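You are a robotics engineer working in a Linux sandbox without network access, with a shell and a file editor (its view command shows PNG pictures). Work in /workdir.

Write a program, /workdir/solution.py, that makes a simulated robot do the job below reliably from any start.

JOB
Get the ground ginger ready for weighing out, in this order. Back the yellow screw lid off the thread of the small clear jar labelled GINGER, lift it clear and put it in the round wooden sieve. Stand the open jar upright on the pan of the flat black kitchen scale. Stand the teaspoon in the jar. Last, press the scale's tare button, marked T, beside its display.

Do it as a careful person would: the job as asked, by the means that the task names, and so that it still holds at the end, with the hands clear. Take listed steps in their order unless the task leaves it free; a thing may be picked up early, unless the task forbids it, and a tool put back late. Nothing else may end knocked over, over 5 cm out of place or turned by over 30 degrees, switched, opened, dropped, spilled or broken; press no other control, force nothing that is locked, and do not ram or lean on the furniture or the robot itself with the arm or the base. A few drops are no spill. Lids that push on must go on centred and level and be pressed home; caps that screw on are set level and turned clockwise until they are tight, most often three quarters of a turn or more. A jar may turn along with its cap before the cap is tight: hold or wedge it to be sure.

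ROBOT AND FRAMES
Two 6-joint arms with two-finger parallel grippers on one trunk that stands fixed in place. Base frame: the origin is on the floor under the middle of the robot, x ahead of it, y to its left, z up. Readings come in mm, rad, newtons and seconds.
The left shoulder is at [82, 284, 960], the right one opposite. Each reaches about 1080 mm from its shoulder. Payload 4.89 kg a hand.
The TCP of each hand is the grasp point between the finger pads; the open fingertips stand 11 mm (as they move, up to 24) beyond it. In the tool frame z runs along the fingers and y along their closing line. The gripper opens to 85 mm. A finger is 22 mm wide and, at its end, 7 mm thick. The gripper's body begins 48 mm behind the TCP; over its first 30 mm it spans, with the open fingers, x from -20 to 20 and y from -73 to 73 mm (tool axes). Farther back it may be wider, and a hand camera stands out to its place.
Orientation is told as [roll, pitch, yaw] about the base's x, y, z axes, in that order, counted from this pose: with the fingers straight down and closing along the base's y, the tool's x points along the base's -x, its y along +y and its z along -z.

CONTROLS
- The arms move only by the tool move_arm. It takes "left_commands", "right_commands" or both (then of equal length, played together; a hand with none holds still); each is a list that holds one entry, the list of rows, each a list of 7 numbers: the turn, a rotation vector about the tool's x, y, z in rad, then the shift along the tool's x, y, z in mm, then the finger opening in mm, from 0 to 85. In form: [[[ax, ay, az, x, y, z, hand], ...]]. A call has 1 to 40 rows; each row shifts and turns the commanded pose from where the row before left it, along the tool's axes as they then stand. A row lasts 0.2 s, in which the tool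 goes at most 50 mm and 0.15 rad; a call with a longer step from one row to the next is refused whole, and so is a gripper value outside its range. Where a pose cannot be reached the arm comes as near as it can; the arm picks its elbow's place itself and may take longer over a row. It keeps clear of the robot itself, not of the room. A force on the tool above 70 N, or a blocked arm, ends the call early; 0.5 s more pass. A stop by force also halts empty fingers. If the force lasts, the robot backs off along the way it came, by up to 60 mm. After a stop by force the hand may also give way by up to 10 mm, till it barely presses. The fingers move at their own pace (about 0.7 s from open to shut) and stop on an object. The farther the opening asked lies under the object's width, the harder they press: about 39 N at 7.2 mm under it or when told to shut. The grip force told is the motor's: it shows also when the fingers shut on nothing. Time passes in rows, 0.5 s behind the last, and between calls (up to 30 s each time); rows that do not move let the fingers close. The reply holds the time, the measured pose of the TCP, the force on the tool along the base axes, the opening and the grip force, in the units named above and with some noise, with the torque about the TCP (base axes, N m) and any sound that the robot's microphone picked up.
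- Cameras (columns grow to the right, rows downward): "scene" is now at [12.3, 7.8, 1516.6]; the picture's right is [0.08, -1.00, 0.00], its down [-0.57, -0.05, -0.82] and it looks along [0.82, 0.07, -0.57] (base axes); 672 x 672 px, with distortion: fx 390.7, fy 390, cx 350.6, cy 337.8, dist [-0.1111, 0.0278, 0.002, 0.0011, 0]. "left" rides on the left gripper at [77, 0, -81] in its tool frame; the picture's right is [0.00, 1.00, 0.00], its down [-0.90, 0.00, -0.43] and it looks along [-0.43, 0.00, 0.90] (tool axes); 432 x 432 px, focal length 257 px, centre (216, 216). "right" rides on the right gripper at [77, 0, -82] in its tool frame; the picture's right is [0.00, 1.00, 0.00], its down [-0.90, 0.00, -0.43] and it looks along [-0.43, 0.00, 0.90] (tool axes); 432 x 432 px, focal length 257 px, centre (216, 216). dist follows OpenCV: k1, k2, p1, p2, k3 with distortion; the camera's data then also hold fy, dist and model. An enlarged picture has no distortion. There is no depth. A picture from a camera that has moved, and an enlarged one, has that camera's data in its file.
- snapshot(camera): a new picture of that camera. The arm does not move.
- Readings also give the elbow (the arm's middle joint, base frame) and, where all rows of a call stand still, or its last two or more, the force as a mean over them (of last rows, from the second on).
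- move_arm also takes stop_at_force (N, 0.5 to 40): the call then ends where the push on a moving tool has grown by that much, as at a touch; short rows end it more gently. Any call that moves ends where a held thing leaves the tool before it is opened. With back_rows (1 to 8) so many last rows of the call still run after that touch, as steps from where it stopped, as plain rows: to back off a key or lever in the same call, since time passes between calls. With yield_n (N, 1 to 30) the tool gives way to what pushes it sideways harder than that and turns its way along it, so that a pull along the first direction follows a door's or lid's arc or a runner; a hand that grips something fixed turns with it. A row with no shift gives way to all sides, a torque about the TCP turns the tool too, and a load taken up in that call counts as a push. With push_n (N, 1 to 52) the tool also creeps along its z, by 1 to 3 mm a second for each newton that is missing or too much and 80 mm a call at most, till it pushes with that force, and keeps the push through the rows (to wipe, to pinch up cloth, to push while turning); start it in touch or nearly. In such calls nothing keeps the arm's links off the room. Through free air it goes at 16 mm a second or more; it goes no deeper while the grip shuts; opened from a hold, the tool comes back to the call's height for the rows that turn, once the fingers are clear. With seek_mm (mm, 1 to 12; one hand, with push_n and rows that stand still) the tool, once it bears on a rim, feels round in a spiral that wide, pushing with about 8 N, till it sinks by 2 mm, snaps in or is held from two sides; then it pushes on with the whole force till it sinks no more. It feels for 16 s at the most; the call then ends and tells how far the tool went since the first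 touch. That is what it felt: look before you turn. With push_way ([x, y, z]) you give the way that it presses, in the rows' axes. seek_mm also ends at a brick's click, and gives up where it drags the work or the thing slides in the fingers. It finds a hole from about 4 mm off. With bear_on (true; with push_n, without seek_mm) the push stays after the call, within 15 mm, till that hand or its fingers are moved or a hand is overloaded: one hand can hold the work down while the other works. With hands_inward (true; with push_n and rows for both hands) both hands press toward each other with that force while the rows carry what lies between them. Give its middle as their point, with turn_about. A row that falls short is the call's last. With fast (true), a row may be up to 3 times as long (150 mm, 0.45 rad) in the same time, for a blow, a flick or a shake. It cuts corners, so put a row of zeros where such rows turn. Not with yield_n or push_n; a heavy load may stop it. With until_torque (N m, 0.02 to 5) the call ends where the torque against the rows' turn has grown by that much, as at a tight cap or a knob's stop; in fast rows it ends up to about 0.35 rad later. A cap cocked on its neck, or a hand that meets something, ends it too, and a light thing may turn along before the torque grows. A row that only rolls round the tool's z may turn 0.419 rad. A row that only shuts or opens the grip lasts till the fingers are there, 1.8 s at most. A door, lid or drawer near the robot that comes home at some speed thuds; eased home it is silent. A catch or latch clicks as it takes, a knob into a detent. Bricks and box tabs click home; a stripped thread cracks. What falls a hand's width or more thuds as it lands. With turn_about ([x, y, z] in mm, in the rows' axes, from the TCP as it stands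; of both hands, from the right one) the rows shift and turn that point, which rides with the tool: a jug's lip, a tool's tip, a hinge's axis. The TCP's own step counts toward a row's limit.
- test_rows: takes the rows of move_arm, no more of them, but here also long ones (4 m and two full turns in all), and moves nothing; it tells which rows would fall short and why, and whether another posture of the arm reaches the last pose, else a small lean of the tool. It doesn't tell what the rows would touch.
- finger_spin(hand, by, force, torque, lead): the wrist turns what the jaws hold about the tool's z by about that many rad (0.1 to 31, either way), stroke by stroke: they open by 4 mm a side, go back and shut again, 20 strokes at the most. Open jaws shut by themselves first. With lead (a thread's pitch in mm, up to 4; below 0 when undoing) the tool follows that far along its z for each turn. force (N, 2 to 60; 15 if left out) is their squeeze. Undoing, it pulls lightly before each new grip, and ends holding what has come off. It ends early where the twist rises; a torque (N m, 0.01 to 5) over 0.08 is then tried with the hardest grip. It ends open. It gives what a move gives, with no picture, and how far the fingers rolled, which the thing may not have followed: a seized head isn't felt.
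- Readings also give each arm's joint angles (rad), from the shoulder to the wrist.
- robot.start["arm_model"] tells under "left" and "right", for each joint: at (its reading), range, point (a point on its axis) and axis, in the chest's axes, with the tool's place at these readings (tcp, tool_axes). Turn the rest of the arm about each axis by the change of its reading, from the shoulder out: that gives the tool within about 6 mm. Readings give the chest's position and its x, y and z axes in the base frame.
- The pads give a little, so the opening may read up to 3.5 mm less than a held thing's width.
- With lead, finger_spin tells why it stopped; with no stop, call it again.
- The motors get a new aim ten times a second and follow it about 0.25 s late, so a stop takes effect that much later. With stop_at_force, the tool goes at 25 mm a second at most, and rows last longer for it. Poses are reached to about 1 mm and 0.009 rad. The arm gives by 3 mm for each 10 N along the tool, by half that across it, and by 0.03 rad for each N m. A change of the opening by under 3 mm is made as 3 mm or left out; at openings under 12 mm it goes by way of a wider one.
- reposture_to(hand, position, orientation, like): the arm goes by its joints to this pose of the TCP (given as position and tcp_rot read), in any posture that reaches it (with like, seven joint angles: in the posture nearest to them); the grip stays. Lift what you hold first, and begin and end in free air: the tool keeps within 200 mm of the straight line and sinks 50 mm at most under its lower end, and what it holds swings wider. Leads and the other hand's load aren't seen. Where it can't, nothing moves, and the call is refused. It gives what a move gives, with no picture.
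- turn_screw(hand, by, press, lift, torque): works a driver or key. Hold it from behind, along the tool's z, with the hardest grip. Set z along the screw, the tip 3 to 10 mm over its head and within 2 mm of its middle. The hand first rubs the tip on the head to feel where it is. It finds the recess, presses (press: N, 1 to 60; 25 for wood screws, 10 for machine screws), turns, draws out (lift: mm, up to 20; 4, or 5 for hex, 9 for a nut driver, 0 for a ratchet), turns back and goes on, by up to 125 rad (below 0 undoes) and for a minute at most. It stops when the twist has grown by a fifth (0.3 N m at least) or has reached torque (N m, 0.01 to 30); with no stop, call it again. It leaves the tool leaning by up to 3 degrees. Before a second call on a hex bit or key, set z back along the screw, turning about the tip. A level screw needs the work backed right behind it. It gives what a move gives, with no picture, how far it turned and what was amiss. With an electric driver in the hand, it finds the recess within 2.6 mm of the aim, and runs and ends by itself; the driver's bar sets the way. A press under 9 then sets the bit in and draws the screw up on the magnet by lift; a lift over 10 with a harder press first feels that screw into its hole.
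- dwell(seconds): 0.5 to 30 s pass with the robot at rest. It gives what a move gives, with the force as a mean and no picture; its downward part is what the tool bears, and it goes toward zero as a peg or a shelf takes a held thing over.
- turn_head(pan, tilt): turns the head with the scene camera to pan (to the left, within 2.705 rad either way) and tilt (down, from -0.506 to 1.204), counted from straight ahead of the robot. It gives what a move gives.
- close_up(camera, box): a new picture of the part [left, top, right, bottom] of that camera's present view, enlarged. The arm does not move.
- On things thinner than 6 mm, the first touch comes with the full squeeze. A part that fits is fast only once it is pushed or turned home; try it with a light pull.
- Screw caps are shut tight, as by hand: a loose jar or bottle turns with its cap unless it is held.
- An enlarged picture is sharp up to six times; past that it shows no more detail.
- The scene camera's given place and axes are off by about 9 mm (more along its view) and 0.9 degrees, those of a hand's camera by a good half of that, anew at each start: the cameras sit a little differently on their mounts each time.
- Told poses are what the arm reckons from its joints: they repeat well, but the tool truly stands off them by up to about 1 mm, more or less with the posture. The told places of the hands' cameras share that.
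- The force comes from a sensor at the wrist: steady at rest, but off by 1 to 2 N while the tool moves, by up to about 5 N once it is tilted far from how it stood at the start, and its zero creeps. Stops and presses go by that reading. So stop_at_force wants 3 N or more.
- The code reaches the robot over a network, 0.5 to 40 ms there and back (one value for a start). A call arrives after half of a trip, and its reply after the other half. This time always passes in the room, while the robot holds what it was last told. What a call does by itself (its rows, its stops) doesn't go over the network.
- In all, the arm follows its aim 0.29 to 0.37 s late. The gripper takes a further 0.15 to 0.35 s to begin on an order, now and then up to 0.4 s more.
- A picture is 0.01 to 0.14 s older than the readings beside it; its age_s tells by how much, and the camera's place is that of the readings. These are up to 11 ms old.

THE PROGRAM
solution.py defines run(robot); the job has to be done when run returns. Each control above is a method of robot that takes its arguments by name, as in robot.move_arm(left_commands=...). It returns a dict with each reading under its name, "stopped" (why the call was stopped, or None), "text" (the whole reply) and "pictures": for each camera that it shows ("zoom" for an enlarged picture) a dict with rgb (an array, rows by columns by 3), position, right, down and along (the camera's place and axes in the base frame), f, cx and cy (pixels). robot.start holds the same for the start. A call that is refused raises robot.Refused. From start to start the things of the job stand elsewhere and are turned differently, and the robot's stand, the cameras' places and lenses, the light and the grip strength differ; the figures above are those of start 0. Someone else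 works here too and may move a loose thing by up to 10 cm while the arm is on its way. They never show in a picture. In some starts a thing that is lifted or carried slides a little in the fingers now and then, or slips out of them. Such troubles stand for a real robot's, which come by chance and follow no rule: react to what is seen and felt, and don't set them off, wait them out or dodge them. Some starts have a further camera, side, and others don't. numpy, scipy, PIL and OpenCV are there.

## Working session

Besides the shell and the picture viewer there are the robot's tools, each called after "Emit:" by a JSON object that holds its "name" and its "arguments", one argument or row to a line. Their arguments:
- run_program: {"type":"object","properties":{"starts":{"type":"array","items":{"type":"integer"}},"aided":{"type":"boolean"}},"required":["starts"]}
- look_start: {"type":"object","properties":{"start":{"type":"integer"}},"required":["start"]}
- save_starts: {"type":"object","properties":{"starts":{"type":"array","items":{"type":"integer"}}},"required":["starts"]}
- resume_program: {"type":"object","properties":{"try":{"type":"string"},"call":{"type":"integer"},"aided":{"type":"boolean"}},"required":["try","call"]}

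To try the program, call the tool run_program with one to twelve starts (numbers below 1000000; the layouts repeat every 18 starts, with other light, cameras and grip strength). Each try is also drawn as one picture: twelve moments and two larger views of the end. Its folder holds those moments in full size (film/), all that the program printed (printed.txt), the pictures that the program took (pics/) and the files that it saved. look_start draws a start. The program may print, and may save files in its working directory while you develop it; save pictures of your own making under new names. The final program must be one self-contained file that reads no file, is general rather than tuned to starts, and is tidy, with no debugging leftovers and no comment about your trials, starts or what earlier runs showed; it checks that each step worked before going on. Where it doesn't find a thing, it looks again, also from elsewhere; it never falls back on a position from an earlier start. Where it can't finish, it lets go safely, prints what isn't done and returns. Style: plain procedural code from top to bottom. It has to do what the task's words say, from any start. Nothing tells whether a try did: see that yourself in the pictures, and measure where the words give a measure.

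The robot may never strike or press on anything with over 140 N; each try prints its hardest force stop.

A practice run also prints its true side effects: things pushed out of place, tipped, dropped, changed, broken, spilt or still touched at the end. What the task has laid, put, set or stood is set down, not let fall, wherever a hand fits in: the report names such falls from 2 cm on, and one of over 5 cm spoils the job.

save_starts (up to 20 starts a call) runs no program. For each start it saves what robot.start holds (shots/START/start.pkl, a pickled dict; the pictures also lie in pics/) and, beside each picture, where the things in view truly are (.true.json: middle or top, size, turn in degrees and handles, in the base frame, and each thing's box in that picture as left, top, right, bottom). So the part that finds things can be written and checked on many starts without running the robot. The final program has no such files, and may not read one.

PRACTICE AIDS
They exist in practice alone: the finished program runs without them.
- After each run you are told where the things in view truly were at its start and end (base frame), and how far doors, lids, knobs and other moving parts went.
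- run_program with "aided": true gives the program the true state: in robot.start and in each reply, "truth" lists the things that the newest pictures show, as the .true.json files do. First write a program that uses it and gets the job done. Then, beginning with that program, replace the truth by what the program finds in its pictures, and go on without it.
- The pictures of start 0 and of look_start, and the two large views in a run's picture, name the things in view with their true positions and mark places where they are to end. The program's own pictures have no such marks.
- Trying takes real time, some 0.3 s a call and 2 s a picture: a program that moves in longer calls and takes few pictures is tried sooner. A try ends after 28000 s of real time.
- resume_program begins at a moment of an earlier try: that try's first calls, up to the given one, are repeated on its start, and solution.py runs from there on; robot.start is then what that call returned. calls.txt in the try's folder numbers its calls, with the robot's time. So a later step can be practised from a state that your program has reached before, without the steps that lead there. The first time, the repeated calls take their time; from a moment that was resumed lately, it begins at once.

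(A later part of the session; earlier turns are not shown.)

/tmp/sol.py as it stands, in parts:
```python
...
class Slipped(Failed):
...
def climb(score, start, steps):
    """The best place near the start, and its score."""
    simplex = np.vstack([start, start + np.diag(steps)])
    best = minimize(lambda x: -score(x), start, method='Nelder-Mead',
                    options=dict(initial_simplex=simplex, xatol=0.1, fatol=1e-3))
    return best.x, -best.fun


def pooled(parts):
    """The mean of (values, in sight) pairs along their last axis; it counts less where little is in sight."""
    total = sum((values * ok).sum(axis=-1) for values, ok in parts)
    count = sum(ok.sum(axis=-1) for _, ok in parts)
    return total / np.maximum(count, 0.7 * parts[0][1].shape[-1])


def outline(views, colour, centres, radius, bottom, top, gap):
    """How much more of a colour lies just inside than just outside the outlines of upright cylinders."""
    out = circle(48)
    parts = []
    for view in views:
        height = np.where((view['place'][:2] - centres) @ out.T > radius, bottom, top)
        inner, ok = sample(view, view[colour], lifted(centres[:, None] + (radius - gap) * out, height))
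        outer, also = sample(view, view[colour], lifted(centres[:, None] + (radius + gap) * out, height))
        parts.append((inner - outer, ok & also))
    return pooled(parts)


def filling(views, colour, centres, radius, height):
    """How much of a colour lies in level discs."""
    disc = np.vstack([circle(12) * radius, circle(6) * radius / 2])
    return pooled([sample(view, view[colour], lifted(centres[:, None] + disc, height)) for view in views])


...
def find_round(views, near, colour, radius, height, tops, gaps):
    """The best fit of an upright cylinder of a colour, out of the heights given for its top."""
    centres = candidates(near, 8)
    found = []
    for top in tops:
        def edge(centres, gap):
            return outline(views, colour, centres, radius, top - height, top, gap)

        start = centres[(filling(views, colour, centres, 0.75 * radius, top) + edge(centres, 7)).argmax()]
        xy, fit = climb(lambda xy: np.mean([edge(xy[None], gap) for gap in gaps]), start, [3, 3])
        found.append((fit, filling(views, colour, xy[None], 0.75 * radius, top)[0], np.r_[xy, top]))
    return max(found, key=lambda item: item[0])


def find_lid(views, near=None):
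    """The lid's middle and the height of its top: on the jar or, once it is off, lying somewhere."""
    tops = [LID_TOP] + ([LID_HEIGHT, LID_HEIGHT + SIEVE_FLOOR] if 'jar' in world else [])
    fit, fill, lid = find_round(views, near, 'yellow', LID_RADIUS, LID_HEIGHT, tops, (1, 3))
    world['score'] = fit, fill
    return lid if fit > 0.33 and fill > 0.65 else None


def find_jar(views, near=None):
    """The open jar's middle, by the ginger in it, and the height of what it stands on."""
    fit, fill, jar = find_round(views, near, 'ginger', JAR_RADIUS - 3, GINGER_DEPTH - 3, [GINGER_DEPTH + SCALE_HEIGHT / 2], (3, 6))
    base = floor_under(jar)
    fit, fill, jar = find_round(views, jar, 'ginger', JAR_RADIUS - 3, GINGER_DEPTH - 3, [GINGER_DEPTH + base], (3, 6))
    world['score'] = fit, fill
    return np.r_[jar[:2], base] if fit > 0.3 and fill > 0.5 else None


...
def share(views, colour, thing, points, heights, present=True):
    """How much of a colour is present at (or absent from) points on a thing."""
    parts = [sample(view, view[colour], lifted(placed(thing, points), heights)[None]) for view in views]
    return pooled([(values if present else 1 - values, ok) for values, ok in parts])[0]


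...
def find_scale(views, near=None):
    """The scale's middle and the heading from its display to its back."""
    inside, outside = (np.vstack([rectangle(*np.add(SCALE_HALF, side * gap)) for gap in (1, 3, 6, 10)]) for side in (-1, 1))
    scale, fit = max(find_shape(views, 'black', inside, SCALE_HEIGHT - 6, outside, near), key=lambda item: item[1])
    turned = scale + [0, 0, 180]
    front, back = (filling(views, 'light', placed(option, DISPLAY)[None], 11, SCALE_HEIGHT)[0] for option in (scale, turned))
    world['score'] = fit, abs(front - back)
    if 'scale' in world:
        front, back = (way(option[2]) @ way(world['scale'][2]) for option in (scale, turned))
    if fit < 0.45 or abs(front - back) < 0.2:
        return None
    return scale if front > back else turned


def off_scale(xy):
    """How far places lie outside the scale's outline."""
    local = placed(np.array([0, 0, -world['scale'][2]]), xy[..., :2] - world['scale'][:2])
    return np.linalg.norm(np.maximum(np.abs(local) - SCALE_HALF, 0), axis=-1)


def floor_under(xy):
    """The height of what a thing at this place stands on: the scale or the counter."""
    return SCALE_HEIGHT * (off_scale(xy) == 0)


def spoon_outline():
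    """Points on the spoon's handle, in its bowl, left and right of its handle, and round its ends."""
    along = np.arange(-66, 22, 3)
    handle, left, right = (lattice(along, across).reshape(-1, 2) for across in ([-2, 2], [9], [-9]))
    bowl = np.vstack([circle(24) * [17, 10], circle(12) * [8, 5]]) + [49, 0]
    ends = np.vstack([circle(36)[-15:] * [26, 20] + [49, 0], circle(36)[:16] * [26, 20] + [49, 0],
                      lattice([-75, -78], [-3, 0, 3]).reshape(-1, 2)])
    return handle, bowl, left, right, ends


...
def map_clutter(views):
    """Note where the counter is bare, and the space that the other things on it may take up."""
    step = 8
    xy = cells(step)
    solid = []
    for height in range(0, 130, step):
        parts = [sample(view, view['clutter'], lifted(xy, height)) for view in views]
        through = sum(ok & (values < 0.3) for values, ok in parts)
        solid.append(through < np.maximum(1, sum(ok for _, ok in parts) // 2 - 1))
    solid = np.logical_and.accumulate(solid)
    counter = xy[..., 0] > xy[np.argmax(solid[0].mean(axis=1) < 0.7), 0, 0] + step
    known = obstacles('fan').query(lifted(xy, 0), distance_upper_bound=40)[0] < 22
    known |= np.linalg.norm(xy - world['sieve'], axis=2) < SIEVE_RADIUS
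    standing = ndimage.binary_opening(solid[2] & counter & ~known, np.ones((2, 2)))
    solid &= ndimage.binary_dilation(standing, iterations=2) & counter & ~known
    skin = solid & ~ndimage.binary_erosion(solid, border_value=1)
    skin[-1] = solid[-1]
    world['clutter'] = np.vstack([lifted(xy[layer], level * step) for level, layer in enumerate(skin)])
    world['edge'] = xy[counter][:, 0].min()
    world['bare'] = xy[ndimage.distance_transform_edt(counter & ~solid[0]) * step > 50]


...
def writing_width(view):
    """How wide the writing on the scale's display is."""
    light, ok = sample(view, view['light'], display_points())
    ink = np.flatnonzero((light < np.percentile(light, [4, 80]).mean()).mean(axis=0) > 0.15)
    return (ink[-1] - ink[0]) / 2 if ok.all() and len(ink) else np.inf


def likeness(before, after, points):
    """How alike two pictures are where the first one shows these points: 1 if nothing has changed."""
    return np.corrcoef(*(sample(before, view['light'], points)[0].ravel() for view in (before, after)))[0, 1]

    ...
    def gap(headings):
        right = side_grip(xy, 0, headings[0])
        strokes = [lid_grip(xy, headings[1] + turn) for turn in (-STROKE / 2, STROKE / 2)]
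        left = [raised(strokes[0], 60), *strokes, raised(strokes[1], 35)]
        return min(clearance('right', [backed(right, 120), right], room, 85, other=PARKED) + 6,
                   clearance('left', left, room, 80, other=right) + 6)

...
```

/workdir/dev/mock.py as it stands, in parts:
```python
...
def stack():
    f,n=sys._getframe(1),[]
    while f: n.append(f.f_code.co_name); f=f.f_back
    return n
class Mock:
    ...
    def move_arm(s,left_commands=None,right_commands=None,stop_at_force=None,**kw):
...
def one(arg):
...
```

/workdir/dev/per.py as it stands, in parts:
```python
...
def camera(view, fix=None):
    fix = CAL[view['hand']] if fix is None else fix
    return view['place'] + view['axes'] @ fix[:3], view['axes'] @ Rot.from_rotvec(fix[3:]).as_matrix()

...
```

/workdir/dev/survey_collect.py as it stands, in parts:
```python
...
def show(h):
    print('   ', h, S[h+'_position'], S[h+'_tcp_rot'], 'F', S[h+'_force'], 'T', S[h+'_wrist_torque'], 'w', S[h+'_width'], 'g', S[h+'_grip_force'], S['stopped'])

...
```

View /workdir/dev/t.png

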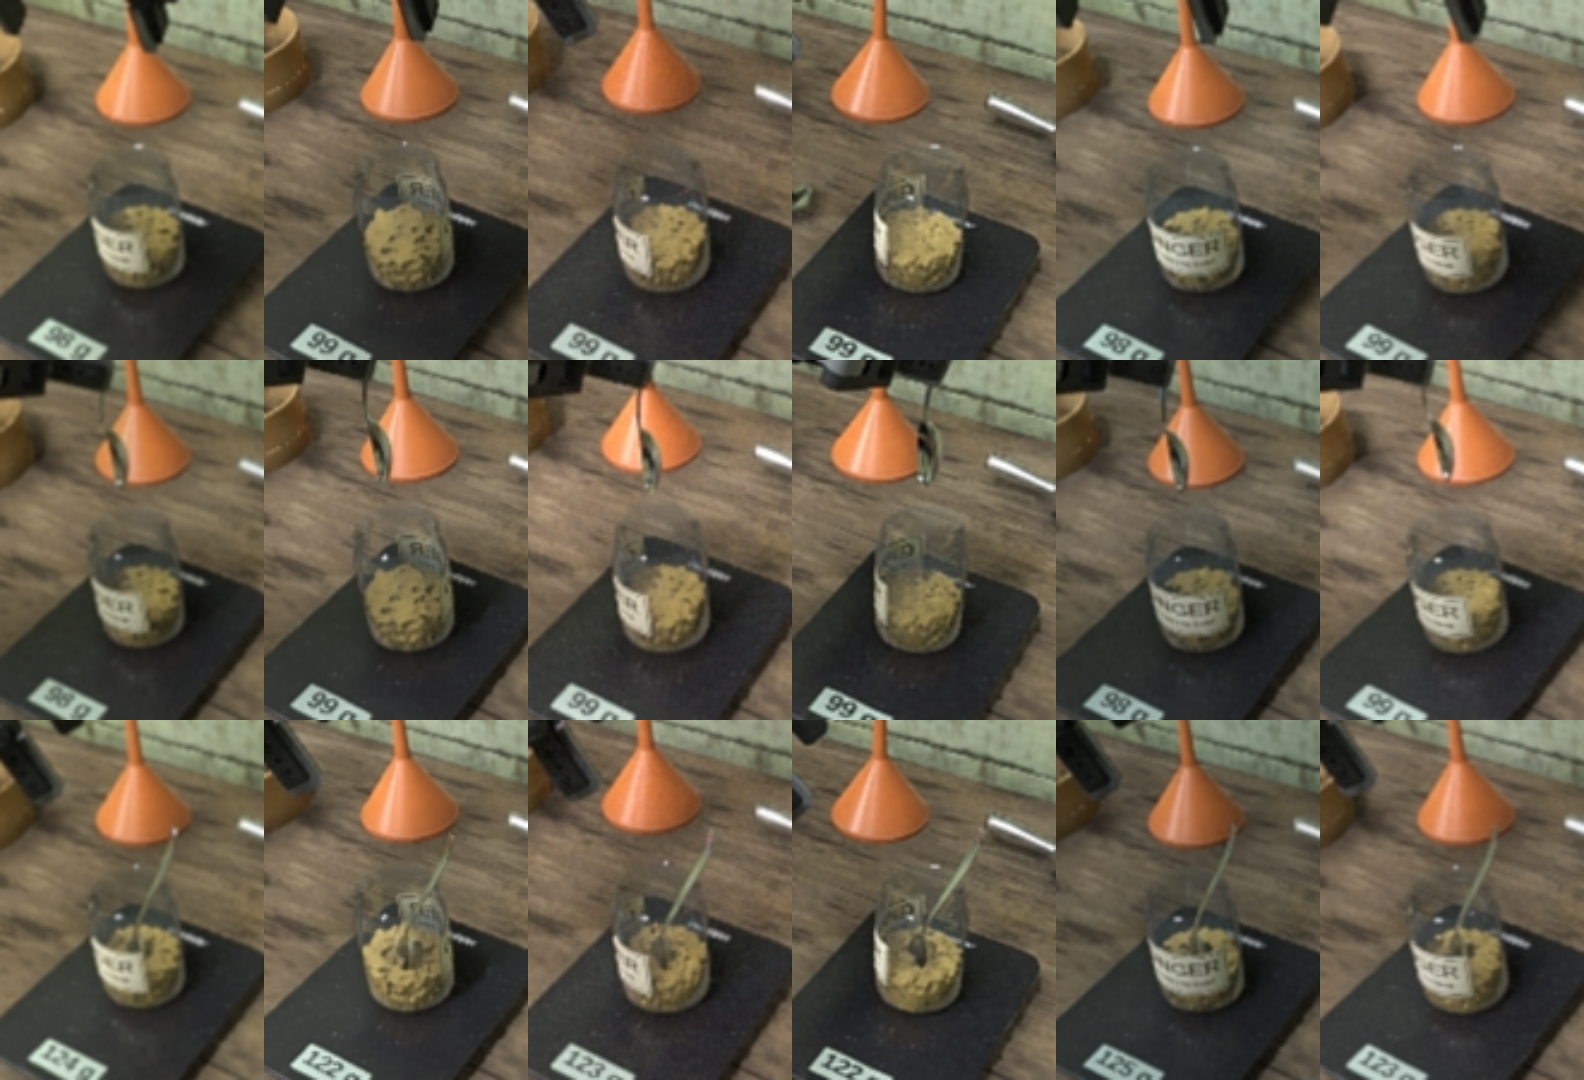

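```bash
cd /workdir && cp -r src src_018 && cat > src/a_head.py <<'EOF'
"""Open the ginger jar, lay its lid in the sieve, stand the jar on the scale, stand the teaspoon in it, and tare.

The right hand holds and carries the jar and presses the button; the left hand handles the lid and the spoon.
Everything is found with the two hand cameras. Lengths are in mm, angles in degrees unless they are joint angles.
A pose is a pair: the TCP's position, and a matrix with the tool's axes as its columns.
"""
import cv2
import numpy as np
from scipy import ndimage
from scipy.optimize import least_squares, minimize
from scipy.spatial import cKDTree
from scipy.spatial.transform import Rotation

# Sizes of the things; heights count from what they stand on.
JAR_RADIUS, JAR_HEIGHT, GINGER_DEPTH = 35.5, 100, 40
LID_RADIUS, LID_HEIGHT, LID_TOP = 34.7, 14, 103
SIEVE_RADIUS, SIEVE_HEIGHT, SIEVE_FLOOR = 88, 62, 16
SCALE_HALF, SCALE_HEIGHT = (110, 85), 18
PAN, DISPLAY, BUTTON = (18, 0), (-86, 0), (-86, -55)  # from the scale's middle: towards its back, to its left
SPOON_PINCH, SPOON_NECK = -13, 5  # places to hold the spoon, from its middle towards its bowl
FAN_FOOT, FAN_REACH = 100, 145

# The arms.
SHOULDER = dict(left=np.array([60.0, 420.0, 960.0]), right=np.array([60.0, -420.0, 960.0]))
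UPPER_ARM, FOREARM, WRIST_ASIDE, WRIST_LINK, WRIST_TO_TCP = 425, 392, 134, 100, 242
FINGER_HALF = 11  # half a finger's width
FINGER_BALLS = 12  # so many of the balls that cover a hand belong to its fingers
CAMERA_PLACE, CAMERA_ALONG = np.array([77.0, 0.0, -81.0]), np.array([-0.43, 0.0, 0.9])  # in the tool frame
WRIST_UP = [0.1, 0.1, 0.0, 1.7, -0.5, -1.57, 0.0]  # a posture that keeps the right wrist above a level tool
STROKE = 60  # how far the left hand turns the lid with each grip
OTHER = dict(left='right', right='left')

AREA = (500, 1220, -450, 800)  # the part of the room that is searched: x from, to, y from, to
UP = np.array([0.0, 0.0, 1.0])
DOWN = np.diag([-1.0, 1.0, -1.0])  # the tool's axes with its fingers straight down
ASIDE = np.array([300.0, 700.0, 1300.0]), DOWN  # stands in for the left hand where it will have made way

now = {}  # the latest readings
world = {}  # what has been found so far
loads = {}  # for a hand that holds something, balls that cover it (tool frame)
opening = {}  # the opening that each hand was last told
camera_fix = {}  # each hand camera's shift and turn on its mount


class Failed(Exception):
    """A step cannot be finished."""


class Slipped(Failed):
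    """A held thing has left the fingers."""


# ---------------------------------------------------------------- geometry

def at(xy, height):
    """The point at this height above the counter."""
    return np.array([xy[0], xy[1], world['counter'] + height])


def lifted(xy, height):
    """Many points at these heights above the counter."""
    z = np.broadcast_to(world['counter'] + np.asarray(height, float), xy.shape[:-1])
    return np.concatenate([xy, z[..., None]], axis=-1)


def way(heading):
    """The level unit vector along a heading."""
    return np.array([np.cos(np.radians(heading)), np.sin(np.radians(heading)), 0.0])


def bearing(step):
    """The heading of a vector."""
    return np.degrees(np.arctan2(step[1], step[0]))


def apart(a, b):
    """The distance between two places, seen from above."""
    return np.hypot(a[0] - b[0], a[1] - b[1])


def distances(points, centre):
    """The distances of many places from one, seen from above."""
    return np.linalg.norm(points[..., :2] - centre[:2], axis=-1)


def placed(thing, local):
    """Points given along and across a thing (x, y, heading), in the base frame's x and y."""
    return thing[:2] + np.asarray(local, float) @ np.array([way(thing[2])[:2], way(thing[2] + 90)[:2]])


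def lattice(xs, ys):
    return np.stack(np.meshgrid(xs, ys, indexing='ij'), axis=-1).astype(float)


def cells(step):
    """A grid of places over the area that is searched."""
    return lattice(np.arange(AREA[0], AREA[1], step), np.arange(AREA[2], AREA[3], step))


def circle(count):
    angles = np.arange(count) * 2 * np.pi / count
    return np.column_stack([np.cos(angles), np.sin(angles)])


def corners(xs, ys, zs):
    return np.array([[x, y, z] for x in xs for y in ys for z in zs], float)


def column(xy, top):
    """Points above these places, from the counter up to a height."""
    return np.vstack([lifted(xy, height) for height in np.linspace(0, top, int(top / 8) + 2)])


def fingertip(width):
    """How far the fingertips stand beyond the TCP."""
    return np.interp(width, [30, 70, 85], [23.5, 15, 11])


EOF
cat > src/b_view.py <<'EOF'
# ---------------------------------------------------------------- pictures

def ramp(value, low, high):
    """0 at low, 1 at high, and level beyond them."""
    return np.clip((value - low) / (high - low), 0, 1).astype(np.float32)


def corrected(view, fix):
    """The camera's place and axes, given how it sits on its mount."""
    return view['place'] + view['axes'] @ fix[:3], view['axes'] @ cv2.Rodrigues(fix[3:])[0]


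def project(view, points):
    """The pixels that show these points."""
    place, axes = corrected(view, camera_fix[view['hand']])
    seen = (points - place) @ axes
    return seen[..., :2] / np.maximum(seen[..., 2:], 1e-3) * view['f'] + view['centre']


def on_plane(view, pixels, z, fix):
    """The points on a level plane that these pixels show."""
    place, axes = corrected(view, fix)
    rays = np.column_stack([(pixels - view['centre']) / view['f'], np.ones(len(pixels))]) @ axes.T
    return place + rays * (z - place[2]) / rays[:, 2:]


def sample(view, image, points):
    """The image's values at a two-dimensional array of points, and which of them are in sight."""
    pixels = np.clip(project(view, points), -9, 9999).astype(np.float32)
    values = cv2.remap(image, pixels, None, cv2.INTER_LINEAR, borderMode=cv2.BORDER_REPLICATE)
    return values, cv2.remap(view['mask'], pixels, None, cv2.INTER_NEAREST) > 0


def mask_out(view, points):
    """Count what lies behind the hull of these points as out of sight."""
    pixels = np.clip(project(view, points), -9999, 9999).astype(np.int32)
    cv2.fillConvexPoly(view['mask'], cv2.convexHull(pixels), 0)


def log_colours(view):
    return np.log(cv2.GaussianBlur(view['rgb'].astype(np.float32), (0, 0), 0.8) + 5)


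def add_colours(view):
    """Give a view maps, from 0 to 1, of the things' colours. They count from the colour of the counter's wood."""
    red, green, blue = cv2.split(log_colours(view))
    colours = np.dstack([green - red, green - blue, green])
    values, ok = sample(view, colours, lifted(cells(6)[16:100], 0))
    values = values[ok]
    wood = world.setdefault(view['hand'] + ' wood', np.median(values, axis=0))
    for radius in (0.12, 0.08, 0.06, 0.06):
        alike = np.linalg.norm((values - wood) * [1, 0.5, 0.1], axis=1) < radius
        if alike.sum() > 50:
            wood = np.median(values[alike], axis=0)
    green, warm, light = cv2.split(colours - wood)
    sheen = np.clip(light - 0.1, 0, 0.45)
    glare = ramp(view['rgb'][..., 0], 230.0, 248.0) * ramp(view['rgb'][..., 1], 180.0, 205.0) * ramp(warm, -0.3, -0.2)
    yellow = np.maximum(ramp(warm + sheen, 0.25, 0.55), glare) * ramp(light + warm, 0, 0.3)
    view['light'] = light
    view['yellow'] = yellow * ramp(green, -0.3, -0.2) * ramp(green, 0.35, 0.2)
    view['ginger'] = ramp(warm, 0.1, 0.3) * ramp(green, -0.25, -0.15) * ramp(green, 0.35, 0.2)
    view['beech'] = ramp(warm - green, 0.04, 0.22) * ramp(warm, 0.6, 0.4) * ramp(green, -0.25, -0.17)
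    view['black'] = ramp(green - warm, 0.05, 0.3)
    view['blue'] = ramp(green - warm, 0.5, 0.7) * ramp(green, 0.2, 0.3)
    view['steel'] = ramp(green, 0.01, 0.11)
    view['shine'] = view['steel'] * np.maximum(ramp(light, -0.5, -0.2), ramp(warm, -0.17, -0.1))
    view['clutter'] = ramp(cv2.GaussianBlur(np.hypot(green, warm / 2), (0, 0), 1.0), 0.03, 0.07)


def make_view(hand, picture, position, axes, width):
    """A picture with its camera and its colour maps, and with the hand's own body and fingers masked."""
    rgb = np.ascontiguousarray(picture['rgb'])
    view = dict(hand=hand, rgb=rgb, mask=np.ones(rgb.shape[:2], np.uint8), f=picture['f'],
                place=np.array(picture['position'], float), centre=np.array([picture['cx'], picture['cy']]) - 0.5,
                axes=np.column_stack([picture['right'], picture['down'], picture['along']]))
    tip, half = fingertip(width) + 3, width / 2
    mask_out(view, position + corners([-20, 20], [-60, 60], [-80, -51]) @ axes.T)
    for side in (-1, 1):
        pad = corners([-14, 14], [side * (half - 3), side * (half + 12)], [tip - 42, tip])
        link = np.vstack([corners([-16, 16], [side * (half - 2), side * (half + 24)], [tip - 42]),
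                          corners([-20, 20], [side * 15, side * 80], [-78])])
        mask_out(view, position + pad @ axes.T)
        mask_out(view, position + link @ axes.T)
    add_colours(view)
    return view


def summit(three):
    """Where a parabola through three values has its top, counted from the middle one."""
    return (three[0] - three[2]) / (2 * (three[0] + three[2] - 2 * three[1]) - 1e-9)


def match_grain(first, second, flats, points):
    """Pixel pairs that show the same bit of the counter's grain in two views."""
    patch, reach = 14, 12
    wide = patch + reach
    (grain_a, ok_a), (grain_b, ok_b) = flats
    pairs = []
    for r, c in np.argwhere((ok_a & ok_b)[::20, ::20]) * 20:
        fit = cv2.matchTemplate(grain_b[r - wide:r + wide + 1, c - wide:c + wide + 1],
                                grain_a[r - patch:r + patch + 1, c - patch:c + patch + 1], cv2.TM_CCOEFF_NORMED)
        i, j = np.unravel_index(fit.argmax(), fit.shape)
        if fit[i, j] > 0.7 and 0 < min(i, j) and max(i, j) < 2 * reach:
            down, across = i + summit(fit[i - 1:i + 2, j]) - reach, j + summit(fit[i, j - 1:j + 2]) - reach
            step = down * (points[1, 0] - points[0, 0]) + across * (points[0, 1] - points[0, 0])
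            pairs.append((points[r, c], points[r, c] + step))
    pairs = np.reshape(pairs, (-1, 2, 3))
    return first, project(first, pairs[:, 0]), second, project(second, pairs[:, 1])


def calibrate(views):
    """Find how the cameras sit on the hands, and the counter's height, by making the views of its grain agree."""
    points = lifted(cells(1.5), 0)
    flats = []
    for view in views:
        grey, ok = sample(view, view['rgb'].mean(axis=2, dtype=np.float32), points)
        rays = points - view['place']
        ok &= np.linalg.norm(rays, axis=2) < -2 * rays[..., 2]
        ok = ndimage.minimum_filter(ok, 41)
        ok[:27] = ok[-27:] = ok[:, :27] = ok[:, -27:] = False
        flats.append((cv2.GaussianBlur(grey, (0, 0), 1.2) - cv2.GaussianBlur(grey, (0, 0), 5), ok))
    matches = [match_grain(views[i], views[j], (flats[i], flats[j]), points)
               for i in range(len(views)) for j in range(i)]
    if sum(len(match[1]) for match in matches) < 100:
        raise Failed('the counter is not seen well enough to set up the cameras')
    spread = np.array([3, 3, 5, 0.006, 0.006, 0.006])

    def gaps(x):
        fix, z = dict(left=x[:6] * spread, right=x[6:12] * spread), world['counter'] + x[12]
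        return np.vstack([on_plane(a, pixels_a, z, fix[a['hand']]) - on_plane(b, pixels_b, z, fix[b['hand']])
                          for a, pixels_a, b, pixels_b in matches])[:, :2]

    x = np.zeros(13)
    for tolerance in (10, 5, 2.5, 1.5, 1, 1):
        weight = 1 / (1 + (np.linalg.norm(gaps(x), axis=1, keepdims=True) / tolerance) ** 2)
        x = least_squares(lambda x: np.r_[(gaps(x) * weight).ravel() / 3, x[:12]], x, max_nfev=3).x
    camera_fix.update(left=x[:6] * spread, right=x[6:12] * spread)
    world['counter'] += x[12]


EOF
cat > src/c_find.py <<'EOF'
# ---------------------------------------------------------------- finding things

def climb(score, start, steps):
    """The best place near the start, and its score."""
    simplex = np.vstack([start, start + np.diag(steps)])
    best = minimize(lambda x: -score(x), start, method='Nelder-Mead',
                    options=dict(initial_simplex=simplex, xatol=0.1, fatol=1e-3))
    return best.x, -best.fun


def pooled(parts):
    """The mean of (values, in sight) pairs along their last axis; it counts less where little is in sight."""
    total = sum((values * ok).sum(axis=-1) for values, ok in parts)
    count = sum(ok.sum(axis=-1) for _, ok in parts)
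    return total / np.maximum(count, 0.7 * parts[0][1].shape[-1])


def outline(views, colour, centres, radius, bottom, top, gap):
    """How much more of a colour lies just inside than just outside the outlines of upright cylinders."""
    out = circle(48)
    parts = []
    for view in views:
        height = np.where((view['place'][:2] - centres) @ out.T > radius, bottom, top)
        inner, ok = sample(view, view[colour], lifted(centres[:, None] + (radius - gap) * out, height))
        outer, also = sample(view, view[colour], lifted(centres[:, None] + (radius + gap) * out, height))
        parts.append((inner - outer, ok & also))
    return pooled(parts)


def filling(views, colour, centres, radius, height):
    """How much of a colour lies in level discs."""
    disc = np.vstack([circle(12) * radius, circle(6) * radius / 2])
    return pooled([sample(view, view[colour], lifted(centres[:, None] + disc, height)) for view in views])


def share(views, colour, thing, points, heights, present=True):
    """How much of a colour is present at (or absent from) points on a thing."""
    parts = [sample(view, view[colour], lifted(placed(thing, points), heights)[None]) for view in views]
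    return pooled([(values if present else 1 - values, ok) for values, ok in parts])[0]


def candidates(near, step):
    """Places to try: those near a last sighting, or all."""
    centres = cells(step).reshape(-1, 2)
    return centres if near is None else centres[distances(centres, near) < 150]


def find_round(views, near, colour, radius, height, tops, gaps):
    """The best fit of an upright cylinder of a colour, out of the heights given for its top."""
    centres = candidates(near, 8)
    found = []
    for top in tops:
        def edge(centres, gap):
            return outline(views, colour, centres, radius, top - height, top, gap)

        start = centres[(filling(views, colour, centres, 0.75 * radius, top) + edge(centres, 7)).argmax()]
        xy, fit = climb(lambda xy: np.mean([edge(xy[None], gap) for gap in gaps]), start, [3, 3])
        found.append((fit, filling(views, colour, xy[None], 0.75 * radius, top)[0], np.r_[xy, top]))
    return max(found, key=lambda item: item[0])


def find_shape(views, near, colour, inside, heights, outside):
    """The best fits (x, y, heading) of a flat shape: its colour is at its inside points and not at its outside ones."""
    step, level = 3, np.mean(heights)
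    parts = [sample(view, view[colour], lifted(cells(step), level)) for view in views]
    count = sum(ok.astype(np.float32) for _, ok in parts)
    flat = sum(values * ok for values, ok in parts) / np.maximum(count, 1)
    flat[count == 0] = 0.4
    allowed = True if near is None else distances(cells(step), near) < 150
    size = int(np.linalg.norm(outside, axis=1).max() / step) + 2
    rough = []
    for heading in range(0, 360, 4):
        kernel = np.zeros((2 * size + 1,) * 2, np.float32)
        for points, sign in ((inside, 1), (outside, -1)):
            spots = np.rint(placed(np.array([0, 0, heading]), points) / step).astype(int) + size
            np.add.at(kernel, tuple(spots.T), sign / len(points))
        fit = cv2.filter2D(flat, -1, kernel) * allowed
        i, j = np.unravel_index(fit.argmax(), fit.shape)
        rough.append((fit[i, j], AREA[0] + i * step, AREA[2] + j * step, heading))

    def score(thing):
        return share(views, colour, thing, inside, heights) + share(views, colour, thing, outside, level, False) - 1

    return [climb(score, np.array(start[1:], float), [2, 2, 2]) for start in sorted(rough)[-6:]]


def find_lid(views, near=None):
    """The lid's middle and the height of its top: on the jar or, once it is off, lying somewhere."""
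    tops = [LID_TOP] + ([LID_HEIGHT, LID_HEIGHT + SIEVE_FLOOR] if 'jar' in world else [])
    fit, fill, lid = find_round(views, near, 'yellow', LID_RADIUS, LID_HEIGHT, tops, (1, 3))
    world['score'] = fit, fill
    return lid if fit > 0.33 and fill > 0.65 else None


def find_jar(views, near=None):
    """The open jar's middle, by the ginger in it, and the height of what it stands on."""
    base = SCALE_HEIGHT / 2
    for _ in range(2):
        top = GINGER_DEPTH + base
        fit, fill, near = find_round(views, near, 'ginger', JAR_RADIUS - 3, GINGER_DEPTH - 3, [top], (3, 6))
        base = floor_under(near)
    world['score'] = fit, fill
    return np.r_[near[:2], base] if fit > 0.3 and fill > 0.5 else None


def find_sieve(views, near=None):
    """The sieve's middle."""
    def score(centres, gap):
        return outline(views, 'beech', centres, SIEVE_RADIUS, 0, SIEVE_HEIGHT, gap)

    centres = candidates(near, 6)
    xy, fit = climb(lambda xy: score(xy[None], 3)[0], centres[score(centres, 5).argmax()], [3, 3])
    world['score'] = fit,
    return xy if fit > 0.2 else None


def find_fan(views):
    """The middle of the foot of a table fan, whose head overhangs the counter; None if there is none."""
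    centres = candidates(None, 10)
    score = outline(views, 'blue', centres, FAN_FOOT, 0, 10, 12) + filling(views, 'blue', centres, 70, 15)
    world['score'] = score.max(),
    return centres[score.argmax()] if score.max() > 0.8 else None


def scale_outline(gaps):
    """Points along the scale's sides, short of its corners, so far outside of them."""
    along = np.linspace(-0.8, 0.8, 20)
    sides = []
    for half_x, half_y in (np.add(SCALE_HALF, gap) for gap in gaps):
        sides += [lattice(along * half_x, [-half_y, half_y]), lattice([-half_x, half_x], along * half_y)]
    return np.vstack([side.reshape(-1, 2) for side in sides])


def find_scale(views, near=None):
    """The scale's middle and the heading from its display to its back."""
    gaps = np.array([1, 3, 6, 10])
    found = find_shape(views, near, 'black', scale_outline(-gaps), SCALE_HEIGHT - 6, scale_outline(gaps))
    scale, fit = max(found, key=lambda item: item[1])
    options = scale, scale + [0, 0, 180]
    if 'scale' in world:
        front, back = (way(option[2]) @ way(world['scale'][2]) for option in options)
    else:
        front, back = filling(views, 'light', np.array([placed(one, DISPLAY) for one in options]), 11, SCALE_HEIGHT)
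    world['score'] = fit, abs(front - back)
    if fit < 0.45 or abs(front - back) < 0.2:
        return None
    return options[0] if front > back else options[1]


def off_scale(xy):
    """How far places lie outside the scale's outline."""
    local = placed(np.array([0, 0, -world['scale'][2]]), xy[..., :2] - world['scale'][:2])
    return np.linalg.norm(np.maximum(np.abs(local) - SCALE_HALF, 0), axis=-1)


def floor_under(xy):
    """The height of what a thing at this place stands on: the scale or the counter."""
    return SCALE_HEIGHT * (off_scale(xy) == 0)


def spoon_outline():
    """Points on the spoon's handle, in its bowl, left and right of its handle, and round its ends."""
    along = np.arange(-66, 22, 3)
    handle, left, right = (lattice(along, across).reshape(-1, 2) for across in ([-2, 2], [9], [-9]))
    bowl = np.vstack([circle(24) * [17, 10], circle(12) * [8, 5]]) + [49, 0]
    ends = np.vstack([circle(36)[-15:] * [26, 20] + [49, 0], circle(36)[:16] * [26, 20] + [49, 0],
                      lattice([-75, -78], [-3, 0, 3]).reshape(-1, 2)])
    return handle, bowl, left, right, ends


def find_spoon(views, near=None):
    """The lying spoon's middle and the heading from its handle to its bowl: on the wood, or else on something dark."""
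    handle, bowl, left, right, ends = spoon_outline()
    inside, outside = np.vstack([handle, bowl]), np.vstack([left, right, ends])
    rise = np.interp(handle[:, 0], [-45, 20], [1.5, 13])
    for colour, base in (('steel', 0), ('shine', 0), ('shine', SCALE_HEIGHT)):
        found = []
        for spoon, fit in find_shape(views, near, colour, inside, base + np.r_[rise, np.full(len(bowl), 8)], outside):
            beside = min(share(views, colour, spoon, side, base + 7, False) for side in (left, right))
            around = share(views, colour, spoon, ends, base + 8, False)
            weakest = min(share(views, colour, spoon, handle, base + rise) + beside,
                          share(views, colour, spoon, bowl, base + 8) + around) - 1
            found.append((fit, weakest, spoon))
        fit, weakest, spoon = max(found, key=lambda item: item[0] + item[1])
        world['score'] = fit, weakest
        if fit > 0.5 and weakest > 0.35 and base == floor_under(spoon):
            return spoon
    return None


FINDERS = dict(lid=find_lid, jar=find_jar, sieve=find_sieve, scale=find_scale, spoon=find_spoon)


def map_clutter(views):
    """Note where the counter is bare, and the space that the other things on it may take up."""
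    step = 8
    xy = cells(step)
    solid = []
    for height in range(0, 130, step):
        parts = [sample(view, view['clutter'], lifted(xy, height)) for view in views]
        through = sum(ok & (values < 0.3) for values, ok in parts)
        solid.append(through < np.maximum(1, sum(ok for _, ok in parts) // 2 - 1))
    solid = np.logical_and.accumulate(solid)
    counter = xy[..., 0] > xy[np.argmax(solid[0].mean(axis=1) < 0.7), 0, 0] + step
    known = obstacles('fan').query(lifted(xy, 0), distance_upper_bound=40)[0] < 22
    known |= distances(xy, world['sieve']) < SIEVE_RADIUS
    standing = ndimage.binary_opening(solid[2] & counter & ~known, np.ones((2, 2)))
    solid &= ndimage.binary_dilation(standing, iterations=2) & counter & ~known
    skin = solid & ~ndimage.binary_erosion(solid, border_value=1)
    skin[-1] = solid[-1]
    world['clutter'] = np.vstack([lifted(xy[layer], level * step) for level, layer in enumerate(skin)])
    world['edge'] = xy[counter][:, 0].min()
    world['bare'] = xy[ndimage.distance_transform_edt(counter & ~solid[0]) * step > 50]


def display_points():
    """A fine grid of points on the scale's display."""
    grid = lattice(np.arange(-8, 8, 0.5), np.arange(-25, 25, 0.5))
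    return lifted(placed(world['scale'], DISPLAY + grid), SCALE_HEIGHT)


def writing_width(view):
    """How wide the writing on the scale's display is."""
    light, ok = sample(view, view['light'], display_points())
    ink = np.flatnonzero((light < np.percentile(light, [4, 80]).mean()).mean(axis=0) > 0.15)
    return (ink[-1] - ink[0]) / 2 if ok.all() and len(ink) else np.inf


def likeness(before, after, points):
    """How alike two pictures are where the first one shows these points: 1 if nothing has changed."""
    return np.corrcoef(*(sample(before, view['light'], points)[0].ravel() for view in (before, after)))[0, 1]


def new_handle(before, after):
    """How plainly a thin handle has come to stick out of the jar between two pictures from one place, from 0 to 1."""
    jar, heights = world['jar'], np.arange(60, 125, 3)
    change = log_colours(after) - log_colours(before)
    change -= np.median(change, axis=(0, 1))
    across = way(bearing(jar - before['place']) + 90)[:2]
    at_rim, lean = lattice(np.arange(-36, 37, 1.5), np.arange(-0.9, 0.9, 0.04)).reshape(-1, 2, 1).transpose(1, 0, 2)
    lines = jar[:2] + (at_rim + lean * (heights - JAR_HEIGHT))[..., None] * across
    on, left, right = (sample(before, change, lifted(lines + gap * across, jar[2] + heights))[0] for gap in (0, -8, 8))
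    contrast = np.abs([on, on - left, on - right]).max(axis=3).min(axis=0)
    return ramp(contrast, 0.03, 0.12).mean(axis=1).max()


EOF
cat > src/e_plan.py <<'EOF'
# ---------------------------------------------------------------- planning

def tool(heading, pitch, roll=0):
    """The tool's axes: fingers down, tipped forward along the heading, then rolled (180 puts the camera on top)."""
    tipped = Rotation.from_euler('ZY', [heading, -pitch], degrees=True).as_matrix()
    return tipped @ DOWN @ Rotation.from_euler('z', roll, degrees=True).as_matrix()


def pose(hand):
    """Where the hand is now."""
    axes = Rotation.from_euler('xyz', now[hand + '_tcp_rot']).as_matrix() @ DOWN
    return np.array(now[hand + '_position'], float), axes


def resting(hand):
    """A pose that is up and back, out of the other hand's way."""
    if hand == 'left':
        return at((560, 380), 300), tool(20, 25, 180)
    return at((520, -290), 300), tool(30, 66, 180)


def backed(goal, distance):
    return goal[0] - goal[1][:, 2] * distance, goal[1]


def raised(goal, height):
    return goal[0] + UP * height, goal[1]


def shifted(goal, start, end):
    """A pose moved level by as much as lies between two places."""
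    return goal[0] + np.r_[end[:2] - start[:2], 0], goal[1]


def outward(hand, xy):
    """The heading from the arm's shoulder to a place."""
    return bearing(np.asarray(xy[:2]) - SHOULDER[hand][:2])


def hand_balls(width):
    """Balls (x, y, z, radius, in the tool frame) that cover the hand: first the fingers, then camera and body."""
    tip, half = fingertip(width), width / 2
    finger = np.array([[-5, half + 4, tip - 6, 6], [5, half + 4, tip - 6, 6], [0, half + 6, tip - 22, 11],
                       [0, half + 11, tip - 42, 15], [0, 40 + 0.42 * half, -52, 20], [0, 40 + 0.35 * half, -80, 22]])
    body = [[0, -22, -74, 24], [0, 22, -74, 24], [74, 0, -107, 22], [90, 0, -107, 22], [50, 0, -115, 18],
            [-44, 0, -100, 17], [-44, 0, -118, 17], *([0, 0, z, 40] for z in (-135, -170, -205, -240, -270))]
    return np.vstack([finger, finger * [1, -1, 1, 1], body])


def arm_shape(hand, positions, frames):
    """For each pose: with what ease the arm reaches it (as a gap), its last joint's angle, and points on its links.

    The left arm works with its first wrist joint behind the tool, the right arm with that joint ahead of it or above.
    """
    side = 1 if hand == 'left' else -1
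    along = frames[:, :, 2]
    wrist = positions - WRIST_TO_TCP * along
    span = wrist - SHOULDER[hand]
    turn = np.arctan2(span[:, 1], span[:, 0]) + side * np.arcsin(np.minimum(WRIST_ASIDE / np.hypot(*span[:, :2].T), 1))
    across = np.column_stack([-np.sin(turn), np.cos(turn), 0 * turn])
    link = side * np.cross(along, across)
    bend = np.linalg.norm(link, axis=1)
    link /= np.maximum(bend, 1e-6)[:, None]
    roll = np.degrees(np.arctan2(np.sum(link * frames[:, :, 1], axis=1), -np.sum(link * frames[:, :, 0], axis=1)))
    knuckle = wrist - WRIST_LINK * link
    forearm_end = knuckle + side * WRIST_ASIDE * across
    span = forearm_end - SHOULDER[hand]
    length = np.linalg.norm(span, axis=1, keepdims=True)
    ahead = (length ** 2 + UPPER_ARM ** 2 - FOREARM ** 2) / (2 * length)
    aloft = np.sqrt(np.maximum(UPPER_ARM ** 2 - ahead ** 2, 0))
    elbow = SHOULDER[hand] + (ahead * span + aloft * np.cross(span, across)) / length
    fold = np.sum(link * (elbow - forearm_end), axis=1)
    ease = np.min([length[:, 0] - 290, 3 * (UPPER_ARM + FOREARM - 6 - length[:, 0]), 200 * (bend - 0.35),
                   3 * (174 - np.abs(roll)), 0.9 * FOREARM - fold], axis=0)
    points = [forearm_end + part * (elbow - forearm_end) for part in np.linspace(0, 1, 9)]
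    points += [knuckle + side * aside * across for aside in (0, 45, 90, 160)]
    points += [(knuckle + wrist) / 2, knuckle - 25 * link]
    return ease, roll, np.stack(points, axis=1)


def body_balls(hand, positions, frames, width, load=None):
    """The middles, in each pose, and the radii of balls that cover the load, the hand and the arm."""
    links = arm_shape(hand, positions, frames)[2]
    balls = hand_balls(width) if load is None else np.vstack([load, hand_balls(width)])
    middles = positions[:, None] + np.einsum('nij,kj->nki', frames, balls[:, :3])
    return np.concatenate([middles, links], axis=1), np.r_[balls[:, 3], np.full(links.shape[1], 44)]


def line(hand, start, goal, step, turn):
    """Poses along a straight move. The tool rolls the long way round where the short way crosses its joint's stop."""
    change = start[1].T @ goal[1]
    normal = np.cross(UP, change[:, 2])
    swing = normal / max(np.linalg.norm(normal), 1e-9) * np.arctan2(np.linalg.norm(normal), change[2, 2])
    left_over = Rotation.from_rotvec(-swing).as_matrix() @ change
    short = np.arctan2(left_over[1, 0], left_over[0, 0])
    for twist in (short, short - np.copysign(2 * np.pi, short)):
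        count = max(np.linalg.norm(goal[0] - start[0]) / step, np.hypot(np.linalg.norm(swing), twist) / turn, 1)
        parts = np.linspace(0, 1, int(np.ceil(count)) + 1)[:, None]
        positions = start[0] + parts * (goal[0] - start[0])
        frames = start[1] @ (Rotation.from_rotvec(parts * swing) * Rotation.from_rotvec(parts * twist * UP)).as_matrix()
        if np.abs(np.diff(arm_shape(hand, positions, frames)[1])).max() < 180:
            break
    return positions, frames


def thing_points(name):
    """Points on a thing, as it stands now."""
    thing = world[name]
    if name == 'lid':
        return column(thing[:2] + np.vstack([circle(24) * JAR_RADIUS, circle(8) * 18]), thing[2])
    if name == 'jar':
        return column(thing[:2] + circle(24) * JAR_RADIUS, thing[2] + JAR_HEIGHT)
    if name == 'sieve':
        return column(thing + np.vstack([circle(60) * SIEVE_RADIUS, circle(60) * (SIEVE_RADIUS - 4)]), SIEVE_HEIGHT)
    if name == 'scale':
        top = lattice(np.linspace(-1, 1, 23), np.linspace(-1, 1, 18)).reshape(-1, 2) * SCALE_HALF
        return column(placed(thing, top), SCALE_HEIGHT)
    if name == 'spoon':
        return column(placed(thing, np.vstack(spoon_outline()[:2])), 12)
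    if name == 'fan':
        return column(thing + circle(60) * FAN_REACH, 450)
    return thing


def obstacles(*skip):
    """A search tree of points on all that stands on the counter, but for the things named."""
    names = [name for name in (*FINDERS, 'fan', 'clutter') if name in world and name not in skip]
    return cKDTree(np.vstack([thing_points(name) for name in names]))


def clearance(hand, poses, room, width=None, other=None):
    """The least gap to the room, to the other arm and to the arm's limits along straight moves through these poses.

    The opening and the other hand's pose are the present ones unless they are given.
    Parts of the arm that are hardly moved from where they are now count as having more room than they do.
    """
    present = tuple(part[None] for part in pose(hand))
    lines = [line(hand, start, goal, 12, 0.15) for start, goal in zip(poses, poses[1:])]
    positions, frames = (np.concatenate(part) for part in zip(present, *lines))
    ease = arm_shape(hand, positions, frames)[0][1:].min()
    if ease < -15:
        return -np.inf
    middles, radii = body_balls(hand, positions, frames, width or now[hand + '_width'], loads.get(hand))
    radii = radii - np.maximum(20 - np.linalg.norm(middles[1:] - middles[0], axis=2), 0)
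    middles, body = middles[1:], FINGER_BALLS + len(loads.get(hand, ()))
    to_things = room.query(middles, distance_upper_bound=100)[0] - radii
    to_counter = (middles[..., 2] - radii - world['counter'])[:, body:]
    partner = OTHER[hand]
    position, axes = other or pose(partner)
    theirs, their_radii = body_balls(partner, position[None], axes[None], 85)
    between = np.linalg.norm(middles[:, :, None] - theirs[0], axis=3) - radii[..., None] - their_radii
    if other or partner in loads:
        between = between[..., FINGER_BALLS:]
    return min(ease, between.min(), to_things.min(), to_counter.min()) if between.min() > 0 else -np.inf


def choose(options, gap, wanted=12, least=0):
    """The first option with the gap wanted, else the roomiest one that has the least gap, else None."""
    best, widest = None, least
    for option in options:
        width = gap(option)
        if width >= wanted:
            return option
        if width > widest + (0 if best is None else 1):
            best, widest = option, width
    return best


def free_route(hand, goal):
    """Poses that lead the hand through free air to a goal: straight, or over the things in between; else None."""
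    start, room = pose(hand), obstacles()
    routes = [[start, goal]]
    for height in (150, 200, 250, 300):
        first, last = (raised(end, max(world['counter'] + height - end[0][2], 0)) for end in (start, goal))
        middle = at((start[0] + goal[0]) / 2, height)
        middle -= way(outward(hand, middle)) * max(apart(middle, SHOULDER[hand]) - 650, 0)
        routes += [[start, first, last, goal], [start, (middle, start[1]), (middle, goal[1]), goal]]
    routes += [[start, backed(start, back), resting(hand), backed(goal, back), goal] for back in (0, 60)]
    return choose(routes, lambda route: clearance(hand, route, room), wanted=25, least=-15)


def carry_route(hand, goal, room, heights):
    """Poses that lead up and across to above a goal, as low as there is room for; else None."""
    start = pose(hand)
    routes = [[raised(start, height), (np.r_[goal[0][:2], start[0][2] + height], goal[1])] for height in heights]
    return choose(routes, lambda route: clearance(hand, route, room), wanted=15, least=-15)


EOF
cat > src/f_move.py <<'EOF'
# ---------------------------------------------------------------- moving and looking

def send(robot, hand, rows, **options):
    """Play the rows; True if they were stopped early."""
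    for first in range(0, len(rows), 40):
        width = now[hand + '_width']
        now.update(robot.move_arm(**{hand + '_commands': [rows[first:first + 40]]}, **options))
        if hand in loads and now[hand + '_width'] < width - 4:
            del loads[hand]
            raise Slipped(f'the {hand} hand lost what it held')
        if now['stopped']:
            return True
    return False


def grip(robot, hand, width):
    """Open or shut the fingers and tell where they stopped."""
    loads.pop(hand, None)
    if opening[hand] != width:
        opening[hand] = width
        send(robot, hand, [[0, 0, 0, 0, 0, 0, width]])
    return now[hand + '_width']


def shut_on(robot, hand, radius):
    """Shut the fingers and tell whether they have met something round of this size."""
    return abs(grip(robot, hand, 0) - 2 * radius) < 6


def hold(hand, points, radius):
    """Note that the hand now carries something that balls round these points cover."""
    position, axes = pose(hand)
    loads[hand] = np.column_stack([(points - position) @ axes, np.full(len(points), radius)])


def move(robot, hand, goal, step=40, touch=None):
    """Go straight to a pose. With touch, stop where the force has grown by that much, and tell whether it did."""
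    positions, frames = line(hand, pose(hand), goal, step, 0.135)
    turns = Rotation.from_matrix(frames[:-1].transpose(0, 2, 1) @ frames[1:]).as_rotvec()
    shifts = np.einsum('nij,ni->nj', frames[:-1], np.diff(positions, axis=0))
    rows = np.column_stack([turns, shifts, np.full(len(turns), opening[hand])]).tolist()
    if touch:
        return send(robot, hand, rows, stop_at_force=touch)
    if send(robot, hand, rows) or np.linalg.norm(pose(hand)[0] - goal[0]) > 10:
        raise Failed(f'the {hand} hand was held up on its way')
    return False


def travel(robot, hand, goal):
    """Go to a pose through free air."""
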